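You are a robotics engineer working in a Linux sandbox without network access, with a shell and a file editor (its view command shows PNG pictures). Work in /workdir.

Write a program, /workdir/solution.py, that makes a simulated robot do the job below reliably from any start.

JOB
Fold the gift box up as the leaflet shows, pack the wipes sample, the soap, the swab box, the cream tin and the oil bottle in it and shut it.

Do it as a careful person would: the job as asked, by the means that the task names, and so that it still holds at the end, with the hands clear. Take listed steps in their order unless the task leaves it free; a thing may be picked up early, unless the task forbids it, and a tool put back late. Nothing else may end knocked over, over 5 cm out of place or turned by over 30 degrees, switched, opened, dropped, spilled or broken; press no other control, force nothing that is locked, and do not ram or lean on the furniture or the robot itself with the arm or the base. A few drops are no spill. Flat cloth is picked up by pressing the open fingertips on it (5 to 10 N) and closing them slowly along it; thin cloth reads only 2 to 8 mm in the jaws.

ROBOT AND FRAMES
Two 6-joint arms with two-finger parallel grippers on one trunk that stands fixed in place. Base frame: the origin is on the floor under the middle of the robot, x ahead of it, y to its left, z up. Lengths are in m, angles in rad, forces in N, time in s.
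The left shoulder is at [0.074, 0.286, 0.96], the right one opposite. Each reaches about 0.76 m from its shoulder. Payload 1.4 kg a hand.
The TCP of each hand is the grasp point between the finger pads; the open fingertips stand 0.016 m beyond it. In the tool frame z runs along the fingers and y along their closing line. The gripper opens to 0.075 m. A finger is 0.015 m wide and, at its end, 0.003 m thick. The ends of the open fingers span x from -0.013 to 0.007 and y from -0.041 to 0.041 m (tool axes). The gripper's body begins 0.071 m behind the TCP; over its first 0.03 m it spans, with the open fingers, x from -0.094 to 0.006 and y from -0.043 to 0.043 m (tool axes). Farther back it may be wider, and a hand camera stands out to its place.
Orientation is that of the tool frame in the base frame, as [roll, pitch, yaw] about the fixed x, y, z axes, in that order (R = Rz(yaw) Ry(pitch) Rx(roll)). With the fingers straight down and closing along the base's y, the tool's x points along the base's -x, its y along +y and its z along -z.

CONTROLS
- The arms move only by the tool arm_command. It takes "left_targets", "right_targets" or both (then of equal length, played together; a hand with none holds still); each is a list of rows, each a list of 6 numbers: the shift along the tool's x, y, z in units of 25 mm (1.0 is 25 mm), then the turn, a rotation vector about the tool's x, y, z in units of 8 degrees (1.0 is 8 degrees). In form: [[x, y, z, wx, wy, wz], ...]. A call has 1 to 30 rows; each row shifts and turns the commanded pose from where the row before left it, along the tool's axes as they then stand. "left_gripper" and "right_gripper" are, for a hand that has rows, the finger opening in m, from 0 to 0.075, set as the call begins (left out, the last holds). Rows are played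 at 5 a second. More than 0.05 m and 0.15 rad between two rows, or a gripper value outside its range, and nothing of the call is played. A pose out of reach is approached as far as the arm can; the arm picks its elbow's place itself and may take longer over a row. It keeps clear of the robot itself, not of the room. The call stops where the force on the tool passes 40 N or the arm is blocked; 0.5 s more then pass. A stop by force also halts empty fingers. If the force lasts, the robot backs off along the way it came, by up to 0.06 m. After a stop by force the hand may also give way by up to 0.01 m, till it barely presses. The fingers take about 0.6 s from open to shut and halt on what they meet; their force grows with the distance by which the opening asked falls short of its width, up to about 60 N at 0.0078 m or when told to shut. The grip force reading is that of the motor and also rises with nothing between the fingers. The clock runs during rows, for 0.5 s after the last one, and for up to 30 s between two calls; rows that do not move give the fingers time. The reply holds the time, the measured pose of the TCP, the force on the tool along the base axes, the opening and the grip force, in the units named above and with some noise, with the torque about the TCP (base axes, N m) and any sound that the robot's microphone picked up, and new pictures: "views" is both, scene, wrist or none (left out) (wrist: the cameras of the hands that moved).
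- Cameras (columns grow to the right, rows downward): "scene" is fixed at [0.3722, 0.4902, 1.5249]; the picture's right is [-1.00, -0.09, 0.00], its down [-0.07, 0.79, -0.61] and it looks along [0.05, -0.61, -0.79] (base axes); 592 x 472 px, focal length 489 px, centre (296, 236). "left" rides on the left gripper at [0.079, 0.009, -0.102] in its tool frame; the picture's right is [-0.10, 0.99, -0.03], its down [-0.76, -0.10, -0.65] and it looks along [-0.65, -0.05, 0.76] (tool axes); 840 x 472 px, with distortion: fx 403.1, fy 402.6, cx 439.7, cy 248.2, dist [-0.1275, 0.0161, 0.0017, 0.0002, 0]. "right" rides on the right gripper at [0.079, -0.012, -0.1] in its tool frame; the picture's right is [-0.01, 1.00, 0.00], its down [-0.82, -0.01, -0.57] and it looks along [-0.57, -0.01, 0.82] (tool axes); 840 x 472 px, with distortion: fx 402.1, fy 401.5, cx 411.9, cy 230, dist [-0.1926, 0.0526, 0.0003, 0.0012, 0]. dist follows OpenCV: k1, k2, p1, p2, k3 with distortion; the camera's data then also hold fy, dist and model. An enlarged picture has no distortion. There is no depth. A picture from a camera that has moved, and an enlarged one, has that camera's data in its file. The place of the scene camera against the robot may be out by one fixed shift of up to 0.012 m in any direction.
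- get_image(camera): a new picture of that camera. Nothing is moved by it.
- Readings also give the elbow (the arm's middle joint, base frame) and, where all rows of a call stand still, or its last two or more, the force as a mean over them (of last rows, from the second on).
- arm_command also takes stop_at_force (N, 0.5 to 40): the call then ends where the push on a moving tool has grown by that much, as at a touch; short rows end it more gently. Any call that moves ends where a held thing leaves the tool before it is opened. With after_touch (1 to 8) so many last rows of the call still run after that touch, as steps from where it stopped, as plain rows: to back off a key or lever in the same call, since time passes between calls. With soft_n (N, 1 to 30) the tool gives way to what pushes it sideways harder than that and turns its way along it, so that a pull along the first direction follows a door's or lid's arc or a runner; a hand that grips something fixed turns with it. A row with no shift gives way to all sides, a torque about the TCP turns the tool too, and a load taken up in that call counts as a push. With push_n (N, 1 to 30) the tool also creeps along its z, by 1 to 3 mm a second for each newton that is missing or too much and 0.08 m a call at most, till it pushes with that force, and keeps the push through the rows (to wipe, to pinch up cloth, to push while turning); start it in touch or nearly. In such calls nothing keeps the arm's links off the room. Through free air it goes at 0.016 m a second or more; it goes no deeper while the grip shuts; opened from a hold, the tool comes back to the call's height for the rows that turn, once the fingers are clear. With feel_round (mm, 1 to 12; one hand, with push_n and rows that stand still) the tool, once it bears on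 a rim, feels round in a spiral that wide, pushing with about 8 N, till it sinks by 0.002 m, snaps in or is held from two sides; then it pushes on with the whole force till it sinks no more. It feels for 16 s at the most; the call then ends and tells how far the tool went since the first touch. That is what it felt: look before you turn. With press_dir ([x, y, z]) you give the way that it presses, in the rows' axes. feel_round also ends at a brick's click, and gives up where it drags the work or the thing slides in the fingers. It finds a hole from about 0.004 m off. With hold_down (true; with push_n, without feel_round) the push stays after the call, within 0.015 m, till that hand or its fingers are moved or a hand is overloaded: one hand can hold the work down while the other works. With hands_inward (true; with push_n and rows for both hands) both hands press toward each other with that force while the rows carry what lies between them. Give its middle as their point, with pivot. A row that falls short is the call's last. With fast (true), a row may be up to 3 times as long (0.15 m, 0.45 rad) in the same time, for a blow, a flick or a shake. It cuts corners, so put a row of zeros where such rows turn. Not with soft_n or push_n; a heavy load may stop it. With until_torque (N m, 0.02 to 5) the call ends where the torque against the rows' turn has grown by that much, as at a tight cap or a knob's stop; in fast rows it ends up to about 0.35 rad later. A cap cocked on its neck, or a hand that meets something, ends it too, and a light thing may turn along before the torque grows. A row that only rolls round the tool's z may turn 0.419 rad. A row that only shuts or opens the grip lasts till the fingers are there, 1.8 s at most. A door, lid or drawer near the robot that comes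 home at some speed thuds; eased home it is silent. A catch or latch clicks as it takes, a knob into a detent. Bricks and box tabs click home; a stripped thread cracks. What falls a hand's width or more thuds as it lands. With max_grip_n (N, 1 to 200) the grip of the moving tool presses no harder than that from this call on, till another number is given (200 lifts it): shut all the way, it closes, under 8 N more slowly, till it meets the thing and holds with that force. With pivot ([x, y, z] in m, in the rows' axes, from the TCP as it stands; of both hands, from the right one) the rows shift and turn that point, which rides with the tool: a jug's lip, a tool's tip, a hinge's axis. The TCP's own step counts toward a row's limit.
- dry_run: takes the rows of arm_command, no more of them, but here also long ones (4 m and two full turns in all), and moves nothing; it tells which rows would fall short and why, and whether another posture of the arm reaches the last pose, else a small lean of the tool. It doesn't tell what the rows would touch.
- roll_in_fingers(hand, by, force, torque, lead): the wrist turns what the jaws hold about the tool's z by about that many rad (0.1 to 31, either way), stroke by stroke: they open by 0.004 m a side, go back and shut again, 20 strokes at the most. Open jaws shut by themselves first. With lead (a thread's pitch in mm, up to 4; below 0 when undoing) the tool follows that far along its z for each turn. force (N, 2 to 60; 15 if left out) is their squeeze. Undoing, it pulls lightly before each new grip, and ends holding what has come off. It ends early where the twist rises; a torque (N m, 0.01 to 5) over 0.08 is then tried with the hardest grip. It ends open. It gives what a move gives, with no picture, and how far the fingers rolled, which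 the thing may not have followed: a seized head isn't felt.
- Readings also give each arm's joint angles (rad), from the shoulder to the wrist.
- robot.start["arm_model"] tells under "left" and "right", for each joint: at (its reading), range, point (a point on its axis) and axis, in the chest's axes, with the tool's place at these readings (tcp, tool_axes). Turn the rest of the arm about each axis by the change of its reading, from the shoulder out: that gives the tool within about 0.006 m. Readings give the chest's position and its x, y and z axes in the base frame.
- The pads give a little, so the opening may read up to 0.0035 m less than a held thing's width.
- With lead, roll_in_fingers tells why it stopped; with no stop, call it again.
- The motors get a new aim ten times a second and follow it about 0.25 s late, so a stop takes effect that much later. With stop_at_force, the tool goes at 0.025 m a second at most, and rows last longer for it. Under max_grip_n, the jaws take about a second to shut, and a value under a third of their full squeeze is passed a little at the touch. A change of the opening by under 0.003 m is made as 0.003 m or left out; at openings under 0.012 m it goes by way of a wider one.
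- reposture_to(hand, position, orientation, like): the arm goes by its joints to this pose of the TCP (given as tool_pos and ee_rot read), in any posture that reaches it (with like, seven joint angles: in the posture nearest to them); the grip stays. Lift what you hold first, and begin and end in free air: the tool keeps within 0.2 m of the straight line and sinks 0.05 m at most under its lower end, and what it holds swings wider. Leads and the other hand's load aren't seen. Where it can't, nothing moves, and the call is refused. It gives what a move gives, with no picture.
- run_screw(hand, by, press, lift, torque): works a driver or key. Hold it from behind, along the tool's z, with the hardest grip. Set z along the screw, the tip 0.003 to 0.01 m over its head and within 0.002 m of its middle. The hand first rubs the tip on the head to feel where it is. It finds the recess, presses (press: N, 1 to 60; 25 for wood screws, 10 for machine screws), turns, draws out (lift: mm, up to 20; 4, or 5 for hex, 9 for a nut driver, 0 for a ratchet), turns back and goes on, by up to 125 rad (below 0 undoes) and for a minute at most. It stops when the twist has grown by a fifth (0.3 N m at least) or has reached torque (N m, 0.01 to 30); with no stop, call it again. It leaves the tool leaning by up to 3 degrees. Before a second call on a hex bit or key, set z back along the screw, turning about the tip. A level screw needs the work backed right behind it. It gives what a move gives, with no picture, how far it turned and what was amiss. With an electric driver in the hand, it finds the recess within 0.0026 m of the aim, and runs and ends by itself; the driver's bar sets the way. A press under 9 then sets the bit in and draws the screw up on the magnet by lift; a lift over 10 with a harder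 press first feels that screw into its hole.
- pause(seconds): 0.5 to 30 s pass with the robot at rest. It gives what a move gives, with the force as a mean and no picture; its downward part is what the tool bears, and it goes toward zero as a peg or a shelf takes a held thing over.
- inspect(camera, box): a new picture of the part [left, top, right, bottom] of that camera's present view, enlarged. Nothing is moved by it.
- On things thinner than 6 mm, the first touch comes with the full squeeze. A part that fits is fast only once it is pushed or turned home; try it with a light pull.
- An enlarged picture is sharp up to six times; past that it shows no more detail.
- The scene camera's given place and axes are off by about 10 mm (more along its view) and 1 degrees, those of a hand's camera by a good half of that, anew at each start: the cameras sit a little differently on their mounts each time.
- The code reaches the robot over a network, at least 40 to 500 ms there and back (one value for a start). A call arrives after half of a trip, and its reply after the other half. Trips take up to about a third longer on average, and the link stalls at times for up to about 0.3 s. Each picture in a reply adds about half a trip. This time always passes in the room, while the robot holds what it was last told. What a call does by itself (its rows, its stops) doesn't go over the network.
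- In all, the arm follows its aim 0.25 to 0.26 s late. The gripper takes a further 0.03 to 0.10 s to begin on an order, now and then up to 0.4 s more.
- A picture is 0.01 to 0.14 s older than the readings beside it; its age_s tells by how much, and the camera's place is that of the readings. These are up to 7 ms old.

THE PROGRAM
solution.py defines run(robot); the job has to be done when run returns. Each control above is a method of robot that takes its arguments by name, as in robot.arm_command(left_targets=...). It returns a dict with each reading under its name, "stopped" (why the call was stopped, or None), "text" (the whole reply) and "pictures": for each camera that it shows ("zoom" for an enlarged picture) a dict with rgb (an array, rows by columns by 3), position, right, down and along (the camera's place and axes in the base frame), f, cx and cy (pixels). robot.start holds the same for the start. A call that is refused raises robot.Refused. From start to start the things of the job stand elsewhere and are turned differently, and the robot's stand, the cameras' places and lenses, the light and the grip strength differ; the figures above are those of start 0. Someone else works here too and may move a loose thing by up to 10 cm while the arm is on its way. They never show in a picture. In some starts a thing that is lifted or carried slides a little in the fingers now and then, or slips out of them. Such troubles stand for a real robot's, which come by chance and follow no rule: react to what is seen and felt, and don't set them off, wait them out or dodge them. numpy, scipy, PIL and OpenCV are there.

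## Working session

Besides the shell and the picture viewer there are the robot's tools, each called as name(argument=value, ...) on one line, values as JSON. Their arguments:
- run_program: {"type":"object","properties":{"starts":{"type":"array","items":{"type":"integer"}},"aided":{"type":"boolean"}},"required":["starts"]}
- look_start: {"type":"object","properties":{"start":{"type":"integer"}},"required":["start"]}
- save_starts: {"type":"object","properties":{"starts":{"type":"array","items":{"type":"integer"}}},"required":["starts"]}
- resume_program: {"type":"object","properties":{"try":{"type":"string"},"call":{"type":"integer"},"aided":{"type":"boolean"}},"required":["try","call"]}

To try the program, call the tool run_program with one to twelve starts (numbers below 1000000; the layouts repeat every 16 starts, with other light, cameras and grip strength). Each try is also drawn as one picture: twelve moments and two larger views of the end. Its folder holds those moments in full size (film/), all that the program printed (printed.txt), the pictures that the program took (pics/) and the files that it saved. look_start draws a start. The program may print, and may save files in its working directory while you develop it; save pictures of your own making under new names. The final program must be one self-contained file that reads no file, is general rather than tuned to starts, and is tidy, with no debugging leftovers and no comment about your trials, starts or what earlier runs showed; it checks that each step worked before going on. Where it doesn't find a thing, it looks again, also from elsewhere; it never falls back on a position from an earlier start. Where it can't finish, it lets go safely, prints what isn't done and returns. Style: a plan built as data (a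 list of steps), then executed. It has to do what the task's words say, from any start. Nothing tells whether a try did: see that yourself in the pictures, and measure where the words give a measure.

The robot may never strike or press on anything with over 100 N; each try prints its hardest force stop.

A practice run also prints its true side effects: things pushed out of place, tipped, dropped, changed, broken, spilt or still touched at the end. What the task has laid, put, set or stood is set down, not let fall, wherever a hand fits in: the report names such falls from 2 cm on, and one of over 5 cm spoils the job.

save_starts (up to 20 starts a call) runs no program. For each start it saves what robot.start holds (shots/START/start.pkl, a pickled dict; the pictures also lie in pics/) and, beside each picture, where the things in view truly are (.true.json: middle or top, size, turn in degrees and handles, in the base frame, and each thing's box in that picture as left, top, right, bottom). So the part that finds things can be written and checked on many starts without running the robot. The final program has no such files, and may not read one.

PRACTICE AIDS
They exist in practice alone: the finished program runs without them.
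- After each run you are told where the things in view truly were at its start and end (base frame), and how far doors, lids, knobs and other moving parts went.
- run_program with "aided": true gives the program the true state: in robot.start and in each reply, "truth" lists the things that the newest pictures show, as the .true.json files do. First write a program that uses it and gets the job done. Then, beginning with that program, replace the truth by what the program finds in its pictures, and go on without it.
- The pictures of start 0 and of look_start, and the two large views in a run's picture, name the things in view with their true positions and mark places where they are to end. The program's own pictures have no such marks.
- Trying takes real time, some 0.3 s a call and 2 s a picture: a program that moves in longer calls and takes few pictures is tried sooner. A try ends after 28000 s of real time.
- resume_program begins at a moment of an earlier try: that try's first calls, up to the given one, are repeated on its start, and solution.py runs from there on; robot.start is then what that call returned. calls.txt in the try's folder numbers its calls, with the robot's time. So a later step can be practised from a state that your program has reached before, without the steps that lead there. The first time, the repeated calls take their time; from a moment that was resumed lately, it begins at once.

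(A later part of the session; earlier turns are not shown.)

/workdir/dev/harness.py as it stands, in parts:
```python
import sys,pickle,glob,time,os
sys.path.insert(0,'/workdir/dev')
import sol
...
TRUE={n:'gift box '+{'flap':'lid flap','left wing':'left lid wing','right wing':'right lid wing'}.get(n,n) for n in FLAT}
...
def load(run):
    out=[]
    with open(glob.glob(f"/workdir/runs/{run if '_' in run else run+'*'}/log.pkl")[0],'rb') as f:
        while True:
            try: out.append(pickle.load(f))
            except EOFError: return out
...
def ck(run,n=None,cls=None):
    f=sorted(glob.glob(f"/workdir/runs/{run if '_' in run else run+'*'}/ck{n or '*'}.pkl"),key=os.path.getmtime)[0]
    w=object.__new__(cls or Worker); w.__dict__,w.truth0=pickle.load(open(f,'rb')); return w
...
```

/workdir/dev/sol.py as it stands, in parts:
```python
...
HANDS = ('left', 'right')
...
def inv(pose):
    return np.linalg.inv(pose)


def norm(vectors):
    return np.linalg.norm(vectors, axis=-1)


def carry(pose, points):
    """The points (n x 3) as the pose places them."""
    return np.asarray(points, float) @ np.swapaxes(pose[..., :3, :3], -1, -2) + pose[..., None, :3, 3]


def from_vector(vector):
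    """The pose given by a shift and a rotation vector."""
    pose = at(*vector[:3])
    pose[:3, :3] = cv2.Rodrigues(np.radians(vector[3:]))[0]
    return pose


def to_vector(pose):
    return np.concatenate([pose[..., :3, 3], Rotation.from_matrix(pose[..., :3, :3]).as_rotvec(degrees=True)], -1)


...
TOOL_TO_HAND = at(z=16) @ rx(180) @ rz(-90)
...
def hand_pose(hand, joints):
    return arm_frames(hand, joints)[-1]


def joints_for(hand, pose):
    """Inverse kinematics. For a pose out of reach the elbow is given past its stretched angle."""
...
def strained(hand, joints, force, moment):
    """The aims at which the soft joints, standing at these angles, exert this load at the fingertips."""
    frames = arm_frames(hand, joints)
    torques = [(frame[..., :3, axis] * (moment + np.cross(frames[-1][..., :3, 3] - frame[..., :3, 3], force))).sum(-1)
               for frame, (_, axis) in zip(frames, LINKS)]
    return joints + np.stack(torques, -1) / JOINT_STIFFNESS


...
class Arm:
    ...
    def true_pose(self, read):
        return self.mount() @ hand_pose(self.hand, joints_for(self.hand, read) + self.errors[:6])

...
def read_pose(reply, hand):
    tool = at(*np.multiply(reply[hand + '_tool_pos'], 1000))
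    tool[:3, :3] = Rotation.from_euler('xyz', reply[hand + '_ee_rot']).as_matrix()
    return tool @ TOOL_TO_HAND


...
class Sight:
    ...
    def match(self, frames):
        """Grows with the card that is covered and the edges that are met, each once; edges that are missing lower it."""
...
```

```bash
cd /workdir && dev/step '075_start2[148]' 'fw tuck' 40 1;  dev/step '075_start1[69]' 'fw tuck' 40 1
```

```text
075_start21
M slide left [386,323,8] -> [326,183,18] 6s
 way left [128,0,28] z [0,3,9] y [0,-9,3] q [17,56,-16,51,-17,-84]
 hover [ 0.5 -0.6 0. ]
 349 1 l d[-1,-1,5] 1deg F[-1,0,-1] o30.4 g0
 350 2 l d[-4,-5,0] 0deg F[-1,0,0] o2.5 g49 rs=90 [393,319,738,8,0]
 351 3 l d[-6,-4,-1] 1deg F[1,0,0] o2.5 g25 [331,181,738,18,0]
 352 4 l d[-4,-5,0] 1deg F[0,0,0] o30.4 g0 rs=79
 look 356 2 0.82 err [0,2,0] wt=37 iw=-41 lfe=6
 way right [0,-150,75] z [-3,-7,7] y [-10,2,-2] q [33,36,20,-3,36,29]
 hover [ 2.7 -1.8 -0. ]
 360 2 l d[-6,0,-2] 1deg F[-1,2,-15] o0.0 g45
 361 3 r d[-2,-3,1] 1deg F[2,1,0] o45.6 g0
 362 4 r d[-2,5,6] 2deg F[0,3,-8] o45.9 g3 fw=93 wt=14 iw=62 lfe=105 rfe=106
 363 5 r d[-6,6,10] 4deg F[2,2,-17] o45.9 g3 wt=17 iw=76
 365 6 r d[-9,5,5] 4deg F[0,1,-21] o45.9 g3 fw=92 iw=85 ls=82 lfe=103 rfe=103
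 366 7 r d[-5,0,-18] 2deg F[-1,0,0] o45.6 g0 fw=54 wt=9 iw=60 ls=79 lfe=88 rfe=89 [334,190,738,19,0]
T trouble: a move ended early (stopped in row 10 (right hand): the force on the tool passed its limit at 76 N (the readings are from after the stop); the commanded pose is now the measured one)
 look 376 2 0.90 UNSURE err [-1,-1,0]
 look 380 4 0.86 UNSURE err [-1,-1,0] wt=-6 iw=6
S 345-380 fw tuck [322,190,18] fw=54 wt=3 iw=65 lfe=87 FAILED
075_start24
M slide right [436,162,-10] -> [396,122,0] 6s
 way right [-129,0,28] z [0,-3,9] y [0,-9,-3] q [62,62,-36,47,7,-14]
 hover [ 1.7 -0.2 -0.2]
 350 1 r d[0,0,-1] 0deg F[-2,-3,1] o30.4 g0
 351 2 r d[1,3,0] 1deg F[0,1,0] o2.4 g31 ls=89
 352 3 r d[4,5,-1] 1deg F[1,-3,-1] o2.4 g31 [394,124,748,-1,0]
 353 4 r d[1,2,-6] 0deg F[1,-2,0] o30.3 g0 ls=79
 look 357 2 0.84 err [2,0,0]
 way right [0,-150,75] z [-3,-7,7] y [-10,2,-2] q [22,28,32,-6,33,43]
 hover [-0.7 -0.6 -0. ]
 361 2 l d[1,4,-2] 1deg F[1,-2,-19] o0.0 g44
 362 3 r d[0,-3,-3] 0deg F[1,1,0] o45.7 g0
 363 4 r d[0,1,2] 1deg F[-1,4,-5] o45.7 g0 fw=92 wt=67 iw=6 lfe=111 rs=82 rfe=111
 364 5 r d[0,2,3] 1deg F[1,3,-15] o46.1 g2 wt=87 iw=11 lfe=112 rs=92 rfe=112
 366 6 r d[-1,1,3] 1deg F[1,3,-21] o46.1 g2 wt=86 iw=14 lfe=111 rfe=111
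 368 7 r d[-4,-3,-6] 1deg F[0,3,-25] o46.2 g2 wt=84 iw=19 lfe=108 rfe=108
 370 8 r d[1,3,-19] 1deg F[0,2,-28] o46.6 g4 fw=86 wt=87 iw=39 lfe=89 rs=90 rfe=89 [395,121,749,-1,0]
 373 9 r d[-1,3,-17] 1deg F[-1,-4,-3] o45.2 g2 fw=83 wt=74 iw=53 ls=89 [395,116,748,-1,0]
 375 10 r d[0,-10,-18] 3deg F[-2,-1,-6] o24.7 g1 fw=88 wt=67 iw=92
 376 11 r d[-1,-11,-15] 2deg F[0,1,-6] o15.0 g11 fw=89 wt=73 iw=99
 377 12 r d[-3,-13,-2] 2deg F[0,2,-6] o27.9 g0 iw=89
 379 13 r d[-2,-7,-1] 1deg F[0,1,-2] o8.3 g58 fw=90 wt=69 iw=112
 380 14 r d[-2,-7,-17] 2deg F[0,0,5] o11.7 g5 wt=70 iw=106
 381 15 r d[-2,-7,-16] 2deg F[-1,-1,0] o8.7 g35 iw=110
 383 16 r d[-6,-12,-14] 2deg F[-1,0,-24] o8.7 g36 wt=72 iw=108
 384 17 r d[0,-9,-8] 1deg F[2,1,0] o8.7 g36
 385 18 r d[-4,-7,-7] 2deg F[1,2,0] o17.7 g0 wt=70
 389 20 r d[-4,7,-9] 1deg F[1,1,-25] o0.0 g45 fw=63 wt=50 iw=72 lfe=102 rfe=102
 392 21 r d[-8,6,-15] 2deg F[1,1,-30] o0.0 g44 fw=61 wt=47 iw=76 lfe=108 rs=91 rfe=108
 395 22 r d[-3,7,-14] 1deg F[1,1,-29] o0.0 g45 fw=63 ls=92
 396 23 r d[-1,-1,-5] 1deg F[0,1,1] o0.0 g44 fw=52 wt=48 iw=64 ls=79 lfe=93
 397 24 l d[1,-1,-8] 2deg F[0,1,0] o0.0 g45 rfe=92
 look 402 2 0.74 err [1,0,0] wt=25 iw=-28
S 346-402 fw tuck [407,116,-1] fw=50 wt=74 iw=36 FAILED
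075_start28
M slide left [421,290,-7] -> [361,150,13] 13s
 way left [128,0,28] z [0,0,10] y [0,10,0] q [-10,58,-28,57,1,90]
 hover [ 3.1 -7. -0.5]
 342 1 l d[1,2,4] 0deg F[0,0,0] o29.5 g0
 343 2 l d[-2,2,-3] 0deg F[-2,0,1] o3.1 g2 rs=90
 344 3 l d[1,3,-3] 0deg F[-1,0,0] o2.4 g24 [373,145,747,11,0]
 345 4 l d[-2,2,-5] 0deg F[2,-1,-1] o30.4 g0 rs=79
 look 349 2 0.87 err [-3,3,0] wt=4
 way right [0,-150,75] z [-3,-7,7] y [-10,2,-2] q [25,34,20,4,37,31]
 hover [ 0.7 -0.6 0.7]
 354 2 l d[2,3,-3] 1deg F[-1,0,-17] o0.0 g41
 355 3 r d[-3,-1,1] 1deg F[1,1,0] o46.1 g0
 356 4 r d[-3,1,5] 1deg F[3,5,-6] o46.3 g2 fw=93 wt=63 iw=5 lfe=110 rs=81 rfe=110
 357 5 r d[-3,2,2] 2deg F[0,1,-15] o46.3 g2 fw=91 wt=87 iw=11 lfe=112 rs=92 rfe=112
 359 6 r d[-5,1,2] 2deg F[0,1,-19] o46.3 g2 iw=14 lfe=110 rfe=110
 361 7 r d[-8,-1,-4] 2deg F[0,2,-24] o46.5 g3 wt=83 iw=20 lfe=108 rfe=108
 363 8 r d[-1,-2,-17] 2deg F[-1,1,-27] o46.3 g2 fw=86 wt=89 iw=39 ls=89 lfe=89 rfe=89 [375,140,747,12,0]
 364 9 r d[-2,1,11] 4deg F[1,1,6] o48.2 g16 fw=82 wt=78 iw=45 bw=5 lid=3 [373,131,758,11,7]
 365 10 r d[4,-6,17] 4deg F[2,2,5] o26.9 g8 fw=87 wt=75 iw=80 bw=11 rs=89 [379,137,761,12,12]
 366 11 r d[0,-13,20] 3deg F[3,2,9] o17.4 g25 fw=89 iw=94 bw=3 [378,132,764,9,7]
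 367 12 r d[46,32,94] 17deg F[2,1,0] o26.3 g0 fw=52 wt=51 iw=48 bw=0 lid=-0 ls=79 rfe=91 [390,146,747,18,0]
 369 13 r d[57,45,119] 24deg F[-1,-1,0] o0.0 g40 rs=79
T trouble: the fingers do not hold what they should
 look 375 2 0.75 UNSURE err [1,0,0] fw=26 wt=15 iw=-40
 look 379 4 0.88 UNSURE err [0,-1,0] fw=5 wt=-41 iw=37
S 338-379 fw tuck [382,148,18] fw=58 wt=10 iw=86 lfe=89 FAILED
075_start16
M slide left [472,108,-44] -> [432,48,-54] 11s
 way left [-128,0,28] z [0,-3,9] y [0,9,3] q [-34,28,37,24,18,99]
 hover [-0.9 -0.4 0.6]
 307 1 l d[6,0,7] 1deg F[0,1,-4] o30.2 g0 fw=23 wt=54 [482,121,740,-44,0]
 308 2 l d[3,0,5] 0deg F[2,1,-3] o4.7 g1 wt=48 ls=87 lfe=88 [485,124,740,-45,1]
 309 3 l d[3,5,5] 1deg F[0,0,0] o2.3 g26 wt=47 ls=89 rfe=91 [458,73,741,-51,1]
 310 4 l d[-1,4,0] 1deg F[0,0,1] o30.4 g0 fw=34 wt=44 ls=79 lfe=85 [463,66,740,-51,0]
 look 314 2 0.83 err [0,0,0] wt=4 lfe=6
M slide right [466,59,-52] -> [446,39,-52] 7s
 way right [131,0,28] z [0,-3,9] y [0,-9,-3] q [27,63,-36,42,7,-8]
 hover [ 1.5 2.3 -0.1]
 317 1 r d[1,-1,0] 0deg F[0,2,0] o30.4 g0
 318 2 r d[1,2,0] 0deg F[0,-1,0] o2.3 g46 rs=90
 319 3 r d[0,5,0] 1deg F[1,-2,-2] o2.3 g26 [445,50,740,-52,0]
 320 4 r d[1,3,-4] 0deg F[1,-2,1] o30.4 g0 rs=76
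 look 324 2 0.82 err [2,2,0]
 way right [0,-150,75] z [3,-7,7] y [10,2,-2] q [44,10,67,-36,14,-83]
 hover [-2.7 1.7 -0.8]
 328 2 l d[-2,6,-1] 1deg F[0,-3,-19] o0.0 g46
 329 3 r d[2,0,-2] 0deg F[-1,2,-1] o45.7 g0
 330 4 r d[1,-1,3] 1deg F[1,6,-7] o45.5 g0 fw=95 wt=62 iw=7 lfe=119 rfe=119
 331 5 r d[0,1,13] 1deg F[1,6,-20] o45.7 g0 wt=68 iw=12 ls=82 lfe=122 rfe=122
 333 6 r d[1,-4,6] 1deg F[2,5,-24] o46.1 g1 fw=93 wt=72 ls=84 lfe=124 rfe=124
 335 7 r d[1,-6,-1] 2deg F[2,4,-28] o46.3 g3 wt=81 iw=13 ls=91 lfe=126 rfe=126
 337 8 r d[-1,13,10] 3deg F[1,0,-6] o45.9 g1 wt=83 iw=9 ls=89 lfe=114 rfe=116 [452,57,740,-51,0]
 338 9 r d[-6,44,51] 12deg F[-1,-1,0] o45.7 g0 fw=61 wt=53 iw=2 ls=79 lfe=91 rfe=92 [502,101,740,-51,0]
 339 10 r d[-7,47,62] 13deg F[0,1,0] o25.7 g0 fw=54 wt=48 [505,104,740,-51,0]
 340 11 r d[-10,63,82] 18deg F[0,1,0] o13.7 g0
 341 12 r d[-13,75,95] 20deg F[0,2,0] o27.7 g0
 343 13 r d[-15,86,115] 23deg F[0,0,0] o0.0 g46
T trouble: the fingers do not hold what they should
 look 349 2 0.86 UNSURE err [3,4,0]
 look 353 4 0.82 UNSURE err [2,2,0]
S 304-353 fw tuck [512,99,-52] fw=54 wt=49 rfe=92 FAILED
075_start19
M slide left [425,172,-5] -> [385,132,5] 14s
 way left [128,0,28] z [0,3,9] y [0,-9,3] q [-5,65,-34,61,-17,-92]
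 hover [2.7 0.5 0. ]
 311 1 l d[2,4,3] 0deg F[-1,0,0] o30.1 g0
 312 2 l d[1,3,-1] 0deg F[-1,0,0] o2.4 g51 rs=90 rbe=93
 313 3 l d[1,2,-2] 0deg F[-2,0,-2] o2.4 g29 fw=43 [378,135,739,5,0]
 314 4 l d[1,1,-3] 0deg F[0,-1,0] o30.4 g0 rs=79
 look 318 2 0.80 err [0,1,0]
 way right [0,-150,75] z [-3,-7,7] y [-10,2,-2] q [23,34,26,0,36,40]
 hover [-3.3 -0.8 -0.8]
 322 2 l d[2,6,-1] 1deg F[0,-1,-17] o0.0 g39
 323 3 r d[1,1,2] 0deg F[0,1,-1] o45.9 g0
 324 4 r d[1,3,6] 1deg F[1,6,-6] o46.1 g1 fw=94 wt=61 iw=6 lfe=116 rfe=117
 325 5 r d[2,5,15] 2deg F[3,4,-19] o46.2 g1 wt=66 iw=14 lfe=120 rs=82 rfe=121
 327 6 r d[2,4,13] 2deg F[1,4,-24] o46.2 g2 fw=92 wt=70 iw=15 lfe=121 rs=84 rfe=122
 329 7 r d[-2,-1,3] 1deg F[1,3,-26] o46.4 g3 wt=73 iw=17 rs=87
 331 8 r d[-2,-2,-3] 1deg F[1,3,-30] o46.4 g3 wt=79 lfe=123 rs=92
 332 9 r d[3,14,14] 3deg F[2,1,-18] o46.2 g1
 333 10 r d[2,5,14] 2deg F[2,5,-17] o35.0 g48 wt=35 iw=78 lfe=115 rfe=115
 334 11 r d[2,7,18] 4deg F[3,6,-16] o33.7 g52 wt=31 iw=83 lfe=114 rfe=114
T trouble: the fingers do not hold what they should
 look 342 2 0.82 err [0,0,0] wt=45 iw=-48
S 307-342 fw tuck [389,149,5] fw=53 wt=88 iw=8 FAILED
```

```bash
cd /workdir && cat > /tmp/a.py <<'E'
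import sys; sys.path.insert(0,'/workdir/dev')
from harness import *
for run,a,b in (('075_start16',335,338),('075_start28',361,364),('075_start24',369,375),('075_start25',395,397)):
    for e in load(run):
        if a<=e['n']<=b: print(run,e['n'],e['name'],e['r']['clock'],e['r']['stopped'],e['r']['right_ft_force'],e['r'].get('right_mean force'))
import collections
c=collections.Counter()
for f in glob.glob('runs/075*'):
    for e in load(f.split('/')[1]):
        if e['r'].get('stopped'): c[e['name'],re.sub(r'[\d.]+','N',e['r']['stopped'])[:110]]+=1
for k,v in c.items(): print(v,k)
E
python /tmp/a.py; dev/step '075*' 'fw bend' 12 1 '^ (way|hover|[0-9]+ [123] )|^S'
```

```text
075_start16 335 pause 1041.8 None [0.6, 3.2, 17.5] [-4.59, -0.85, 27.71]
075_start16 336 arm_command 1044.9 None [0.3, 0.7, 5.8] None
075_start16 337 pause 1046.5 None [-0.7, 0.7, 4.7] [-0.5, 0.62, 5.78]
075_start16 338 arm_command 1050.0 None [1.0, -0.2, 0.3] None
075_start28 361 pause 1141.5 None [0.3, -2.4, 23.1] [0.47, -1.88, 24.21]
075_start28 362 arm_command 1143.8 None [1.5, -1.1, 26.7] None
075_start28 363 pause 1145.0 stopped (right hand): the force on the tool passed its limit at 80 N (the readings are from after the stop); the commanded pose is now the measured one [1.6, 1.7, 0.9] [1.03, -0.84, 26.58]
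075_start28 364 arm_command 1148.4 None [-0.9, -1.6, -5.6] None
075_start24 369 arm_command 1173.3 None [-1.3, -3.2, 28.8] None
075_start24 370 pause 1175.1 stopped (right hand): the force on the tool passed its limit at 86 N (the readings are from after the stop); the commanded pose is now the measured one [0.3, 0.8, 0.3] [-0.09, -1.53, 27.67]
075_start24 371 arm_command 1176.3 stopped in row 1 (right hand): the held thing left the tool; the commanded pose is now the measured one [0.6, 0.2, 0.8] None
075_start24 372 arm_command 1177.1 stopped in row 1 (right hand): the held thing left the tool; the commanded pose is now the measured one [1.4, 1.3, 0.7] None
075_start24 373 arm_command 1182.1 None [1.0, 3.9, 3.1] None
075_start24 374 arm_command 1184.0 stopped in row 4 (right hand): the held thing left the tool; the commanded pose is now the measured one [0.0, 0.6, -0.8] [0.78, 2.54, 7.24]
075_start24 375 arm_command 1185.7 None [1.8, 1.1, 5.6] None
075_start25 395 arm_command 1245.4 None [-0.9, -0.3, 13.7] None
075_start25 396 arm_command 1247.0 stopped in row 4 (right hand): the held thing left the tool; the commanded pose is now the measured one [0.9, 0.5, -0.6] [1.14, 1.65, 6.47]
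075_start25 397 arm_command 1248.7 None [2.6, 4.4, 4.3] None
6 ('arm_command', 'stopped in row N (right hand): the force on the tool passed its limit at N N (the readings are from after the ')
2 ('pause', 'stopped (right hand): the force on the tool passed its limit at N N (the readings are from after the stop); th')
7 ('arm_command', 'stopped in row N (right hand): the held thing left the tool; the commanded pose is now the measured one')
1 ('arm_command', 'stopped in row N (left hand): the force on the tool passed its limit at N N (the readings are from after the s')
2 ('arm_command', 'stopped in row N (left hand): the held thing left the tool; the commanded pose is now the measured one')
075_start16
 way left [0,-107,29] z [-3,-5,8] y [-10,1,-2] q [-50,46,3,30,29,1]
 hover [ 0.7 -0.9 0.1]
 295 1 l d[-2,2,2] 0deg F[1,1,0] o34.7 g0
 296 2 l d[-3,-9,-18] 3deg F[0,0,-7] o2.7 g36 fw=22 wt=37 iw=8 [464,105,744,-44,4]
 298 3 l d[-4,1,-1] 1deg F[0,0,-8] o2.5 g35 fw=42 wt=84 iw=6 [465,110,740,-43,0]
S 291-304 fw bend [472,108,-44] wt=52
075_start19
 way left [0,-103,33] z [-3,-5,8] y [-10,1,-2] q [-45,59,-25,65,35,-40]
 hover [ 0.2 -0.6 -0.2]
 298 1 l d[1,-1,4] 1deg F[-1,1,0] o31.8 g0
 299 2 l d[0,-10,-17] 3deg F[0,1,-8] o2.7 g34 fw=23 wt=32 iw=8 [415,167,740,-4,1]
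 301 3 l d[-2,2,-1] 1deg F[0,-1,-7] o2.6 g32 fw=44 wt=81 iw=6 [413,172,739,-4,0]
S 294-307 fw bend [425,172,-5] fw=41 wt=51
075_start21
 way left [0,-103,32] z [0,-5,9] y [-10,0,0] q [-24,54,-13,63,27,-39]
 hover [ 0.2 -1.5 -0.2]
 335 1 l d[-4,-8,6] 1deg F[0,1,-1] o31.3 g0
 336 2 l d[-4,-15,-13] 3deg F[0,1,-7] o2.2 g35 fw=25 wt=13 iw=23 [398,312,738,9,0]
 338 3 l d[-7,-2,-2] 1deg F[1,0,-6] o2.2 g36 fw=38 wt=20 iw=73 [394,321,738,8,0]
S 331-345 fw bend [386,323,8] fw=40 wt=46
075_start22
 way left [0,-103,33] z [0,-5,9] y [10,0,0] q [4,43,6,55,-25,38]
 hover [-0.1 -1.9 0.4]
 328 1 l d[-1,-4,0] 1deg F[0,1,0] o31.3 g0
 329 2 l d[-1,-9,-13] 2deg F[1,0,-6] o2.6 g34 fw=32 wt=24 iw=7 [331,181,745,155,0]
 331 3 l d[-1,1,-1] 1deg F[0,-1,-8] o2.6 g34 fw=50 wt=76 iw=6 [329,178,745,155,0]
S 324-337 fw bend [315,175,154] wt=44
075_start24
 327 3 r d[1,-3,0] 1deg F[2,2,0] o2.4 g25 [429,157,748,-11,0]
 way left [0,-105,30] z [-3,-5,8] y [-10,1,-2] q [-46,58,-24,62,32,-32]
 hover [ 1.9 2.7 -0.1]
 337 1 l d[-1,-2,1] 1deg F[1,0,1] o33.2 g0
 338 2 l d[-3,-7,-13] 2deg F[-1,1,-10] o2.7 g36 fw=28 wt=32 iw=3 [428,154,748,-11,0]
 340 3 l d[-2,-2,-3] 1deg F[0,0,-7] o2.6 g34 fw=40 wt=89 [427,157,748,-10,0]
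S 321-346 fw bend [436,162,-10] wt=50
075_start25
 362 3 l d[0,-1,3] 0deg F[2,0,0] o2.4 g24 rs=89 [368,128,744,-10,1]
 way left [0,-104,31] z [-3,-5,8] y [-10,1,-2] q [-55,55,-18,62,33,-44]
 hover [ 0.4 -0.2 -0. ]
 371 1 l d[-2,-2,4] 1deg F[2,-2,0] o33.2 g0
 372 2 l d[-2,-14,-15] 4deg F[-1,1,-7] o2.4 g36 fw=23 wt=30 iw=12 [366,127,744,-10,2]
 374 3 l d[-6,3,-5] 1deg F[0,0,-4] o2.4 g36 fw=34 wt=88 iw=8 [364,137,742,-10,0]
S 355-380 fw bend [364,129,-10] wt=52 rs=80
075_start28
 way left [0,-101,34] z [0,-5,9] y [-10,0,0] q [-31,53,-14,60,28,-25]
 hover [ 0.1 -0.3 -0.3]
 329 1 l d[0,-3,1] 1deg F[0,0,-1] o31.2 g0
 330 2 l d[1,-10,-12] 2deg F[0,1,-8] o2.7 g34 fw=34 wt=20 iw=8 [433,270,748,-8,1]
 332 3 l d[-4,0,-8] 1deg F[1,0,-5] o2.5 g34 fw=38 wt=88 iw=6 bw=0 [432,279,749,-8,1]
S 325-338 fw bend [421,290,-7] fw=38 wt=54
075_start29
 way left [0,-101,34] z [0,-5,9] y [-10,0,0] q [-46,38,14,45,29,-19]
 hover [ 3.7 -1.3 -0. ]
 319 1 l d[0,-3,-1] 0deg F[0,0,-1] o30.2 g0
 320 2 l d[0,-7,-9] 1deg F[-1,2,-9] o2.6 g36 fw=38 wt=21 [376,231,743,-26,0]
 322 3 l d[-1,-2,-1] 0deg F[0,0,-8] o2.6 g35 fw=52 wt=80
S 315-328 fw bend [363,237,-26] wt=44
```

```bash
cd /workdir && cat > /tmp/a.py <<'E'
import sys; sys.path.insert(0,'/workdir/dev')
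from harness import *
for e in load('075_start16'):
    if e['n'] in (335,336): print([l for l in e['r']['text'].split('\n') if not l.startswith(('left','chest'))])
for f in sorted(glob.glob('runs/07[15]*/out.txt')):
    run=f.split('/')[1]; buf=[]; want={}
    for l in open(f):
        buf.append(l)
        if l[0]=='S':
            if 'fw bend' in l:
                k=max(i for i,b in enumerate(buf) if ' way ' in b)
                for b in buf[k:]:
                    m=re.match(r'\s+(\d+) ([123]) ([lr])',b)
                    if m: want[int(m[1])]=(m[2],'left' if m[3]=='l' else 'right')
                break
            buf=[]
    if not want: continue
    w=ck(run,None,Dev); T=dict(w.truth0); out=[]
    for e in load(run):
        for t in e['r'].get('truth') or []: T[t['name']]=dict(t,_n=e['n'])
        if e['n'] in want:
            i,h=want[e['n']]; H=w.arms[h].true_pose(read_pose(e['r'],h))
            p=np.array(T[TRUE['wall top']]['pivot'])*1000; p=carry(w.fix,[p])[0]; p[2]+=w.table+1.5-w.truth0[TRUE['wall top']]['pivot'][2]*1000
            q=carry(inv(H),[p])[0]
            out.append(f"{i}: x{q[0]:.0f} d{-q[2]:.1f} o{e['r'][h+'_opening']*1000:.1f} "+'/'.join(f"{T[TRUE[k]]['now']:.0f}" for k in ('front wall','wall top','inner wall')))
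    print(run,' | '.join(out))
E
python /tmp/a.py
```

```text
['clock: 1041.8', 'right_tool_pos: [0.3961, 0.013, 0.7825]', 'right_ee_rot: [-2.883, 0.302, -0.872]', 'right_ft_force: [0.6, 3.2, 17.5]', 'right_mean force: [-4.59, -0.85, 27.71]', 'right_torque: [0.11, -0.23, 0.06]', 'right_opening: 0.0463', 'right_grip_force: 3.4', 'right_joint angles: [0.742, 0.691, 0.0, 1.724, 0.443, 1.292, -1.447]', 'right_elbow: [0.199, -0.173, 1.164]']
['clock: 1044.9', 'right_tool_pos: [0.4093, 0.0261, 0.7942]', 'right_ee_rot: [-2.817, 0.295, -0.843]', 'right_ft_force: [0.3, 0.7, 5.8]', 'right_torque: [0.08, -0.15, 0.02]', 'right_opening: 0.0459', 'right_grip_force: 1.0', 'right_joint angles: [0.745, 0.689, 0.0, 1.693, 0.417, 1.297, -1.457]', 'right_elbow: [0.198, -0.173, 1.1639]', "right joints allow a turn about the tool's z of: [3.665, -0.524]"]
071_start1 1: x3 d1.8 o32.4 45/1/1 | 2: x-0 d-0.9 o2.9 37/21/2 | 3: x-2 d4.2 o2.5 37/93/2
071_start10 1: x1 d-0.1 o32.6 45/1/1 | 2: x2 d-4.5 o2.9 50/9/0 | 3: x-0 d-5.5 o3.7 110/20/2
071_start13 1: x5 d-3.3 o31.8 46/1/1 | 2: x1 d-6.5 o3.5 43/17/2 | 3: x-1 d-7.3 o4.3 102/30/2
071_start14 1: x6 d2.7 o33.8 43/1/1 | 2: x1 d-2.5 o3.0 38/21/2 | 3: x-3 d3.4 o2.6 37/95/1
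071_start2 1: x2 d2.0 o32.7 44/1/1 | 2: x0 d-2.8 o3.0 46/14/2 | 3: x-1 d-3.6 o4.6 99/35/2
071_start4 1: x6 d1.9 o33.1 43/1/1 | 2: x1 d-1.3 o2.9 35/24/3 | 3: x-2 d3.1 o2.5 38/92/2
071_start7 1: x9 d-7.3 o33.8 44/1/1 | 2: x2 d-9.6 o2.8 53/6/0 | 3: x-0 d-9.8 o2.8 127/5/0
075_start16 1: x5 d3.0 o34.7 40/1/1 | 2: x-1 d1.2 o2.7 22/37/8 | 3: x-2 d3.5 o2.5 42/84/6
075_start19 1: x5 d7.0 o31.8 44/1/1 | 2: x1 d2.4 o2.7 23/32/8 | 3: x-1 d3.4 o2.6 44/81/6
075_start21 1: x9 d11.6 o31.3 43/1/1 | 2: x4 d5.6 o2.2 25/13/23 | 3: x6 d2.8 o2.2 38/20/73
075_start22 1: x-8 d5.1 o31.3 44/1/1 | 2: x-1 d-0.7 o2.6 32/24/7 | 3: x1 d0.6 o2.6 50/76/6
075_start24 1: x7 d3.8 o33.2 42/1/1 | 2: x-1 d0.7 o2.7 28/32/3 | 3: x-2 d3.4 o2.6 40/89/3
075_start25 1: x6 d6.9 o33.2 43/1/1 | 2: x3 d5.6 o2.4 23/30/12 | 3: x0 d4.2 o2.4 34/88/8
075_start28 1: x5 d4.5 o31.2 45/1/1 | 2: x2 d-0.2 o2.7 34/20/8 | 3: x-2 d2.8 o2.5 38/88/6
075_start29 1: x7 d3.2 o30.2 46/1/1 | 2: x3 d0.2 o2.6 38/21/2 | 3: x0 d-0.8 o2.6 52/80/2
```

```bash
cd /workdir && cat > /tmp/a.py <<'E'
import sys; sys.path.insert(0,'/workdir/dev')
from harness import *
for run in ('075_start22','075_start25','075_start19','075_start21','075_start16','075_start29'):
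    L=load(run); cmd={h:read_pose(L[0]['r'],h) for h in HANDS}; E=[]
    for e in L[1:]:
        r=e['r']
        if r.get('stopped') or any('out of reach' in k for k in r) or e['name']=='reposture_to' or (run=='075_start16' and e['n']>334): break
        if e['name']=='arm_command':
            for h in HANDS:
                T=cmd[h]@inv(TOOL_TO_HAND)
                for row in e['kw'].get(h+'_targets',[]): T=T@from_vector(np.array(row)*[25,25,25,8,8,8])
                cmd[h]=T@TOOL_TO_HAND
        if e['name'] in ('arm_command','pause'):
            for h in HANDS:
                if e['name']=='arm_command' and h+'_targets' not in e['kw']: continue
                P_=read_pose(r,h); F=-np.array(r[h+'_ft_force']); M=-np.array(r[h+'_torque'])*1000
                M=M+np.cross((P_@inv(TOOL_TO_HAND))[:3,3]-P_[:3,3],F)
                q=joints_for(h,P_)
                a=hand_pose(h,strained(h,q,F,M)); b=hand_pose(h,strained(h,q,F,0*M))
                E.append([norm(F),*[f(to_vector(inv(cmd[h])@x)) for x in (P_,a,b) for f in (lambda v:norm(v[:3]),lambda v:norm(v[3:]))]])
    E=np.array(E); print(run,e['n'])
    for lo,hi in ((0,4),(4,12),(12,40)):
        k=(E[:,0]>=lo)&(E[:,0]<hi)
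        if k.any(): print('  ',lo,hi,k.sum(),np.median(E[k,1:],0),E[k,1:].max(0))
E
python /tmp/a.py
```

```text
075_start22 754
   0 4 490 [3.5 0.6 6.2 1.2 6.7 1.3] [31.9  5.2 32.7  6.  35.2  6.5]
   4 12 36 [17.4  2.5  8.5  1.7  9.   2.2] [63.5 11.5 32.   6.3 35.1  6.9]
   12 40 60 [91.2 14.6 11.1  2.  15.8  3.2] [172.6  31.7  32.4   6.1  47.2  10.1]
075_start25 396
   0 4 259 [2.9 0.5 5.8 1.2 6.4 1.3] [21.3  3.3 26.   5.3 27.9  5.9]
   4 12 18 [18.9  2.9  9.1  2.  11.9  2.6] [47.   7.8 26.9  5.5 30.1  6.6]
   12 40 21 [65.1 10.7  9.1  1.5 11.1  2.5] [178.4  30.5  23.6   4.7  23.8   4.8]
075_start19 363
   0 4 239 [3.1 0.5 5.4 1.2 5.7 1.3] [19.2  3.4 28.6  5.7 28.8  6.5]
   4 12 19 [27.   2.6  9.4  1.7 12.7  2.4] [58.8  9.5 36.7  7.4 51.8 10.6]
   12 40 27 [84.4 11.4 10.3  1.5 13.2  2.8] [166.1  26.9  21.6   3.9  35.2   6.8]
075_start21 366
   0 4 247 [4.1 0.5 7.2 1.3 7.4 1.5] [22.3  3.7 29.6  5.8 31.6  6.1]
   4 12 16 [23.9  3.5  9.1  1.6 11.7  2.5] [37.6  6.6 30.9  6.2 31.6  6.3]
   12 40 13 [82.1 12.   9.5  1.7 10.7  2.4] [140.8  26.1  22.4   3.9  18.6   4.2]
075_start16 335
   0 4 222 [3.  0.5 6.1 1.2 6.5 1.4] [21.3  3.9 25.2  5.2 30.1  5.9]
   4 12 17 [12.6  1.7  9.8  1.7 12.4  2.8] [43.1  7.3 36.9  7.1 44.9  8.6]
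   12 40 14 [106.1  15.8  14.6   2.1  21.    3.5] [197.5  34.2  24.3   4.   32.4   6.6]
075_start29 355
   0 4 232 [2.9 0.5 5.5 1.2 6.  1.3] [15.8  3.2 21.1  4.3 24.   4.9]
   4 12 16 [16.6  2.3  8.5  1.4 12.3  2.5] [36.1  5.9 40.4  6.7 45.8  7.8]
   12 40 21 [86.6 12.2 10.7  1.8 13.8  3.4] [183.8  30.7  26.    4.1  39.4   7. ]
```

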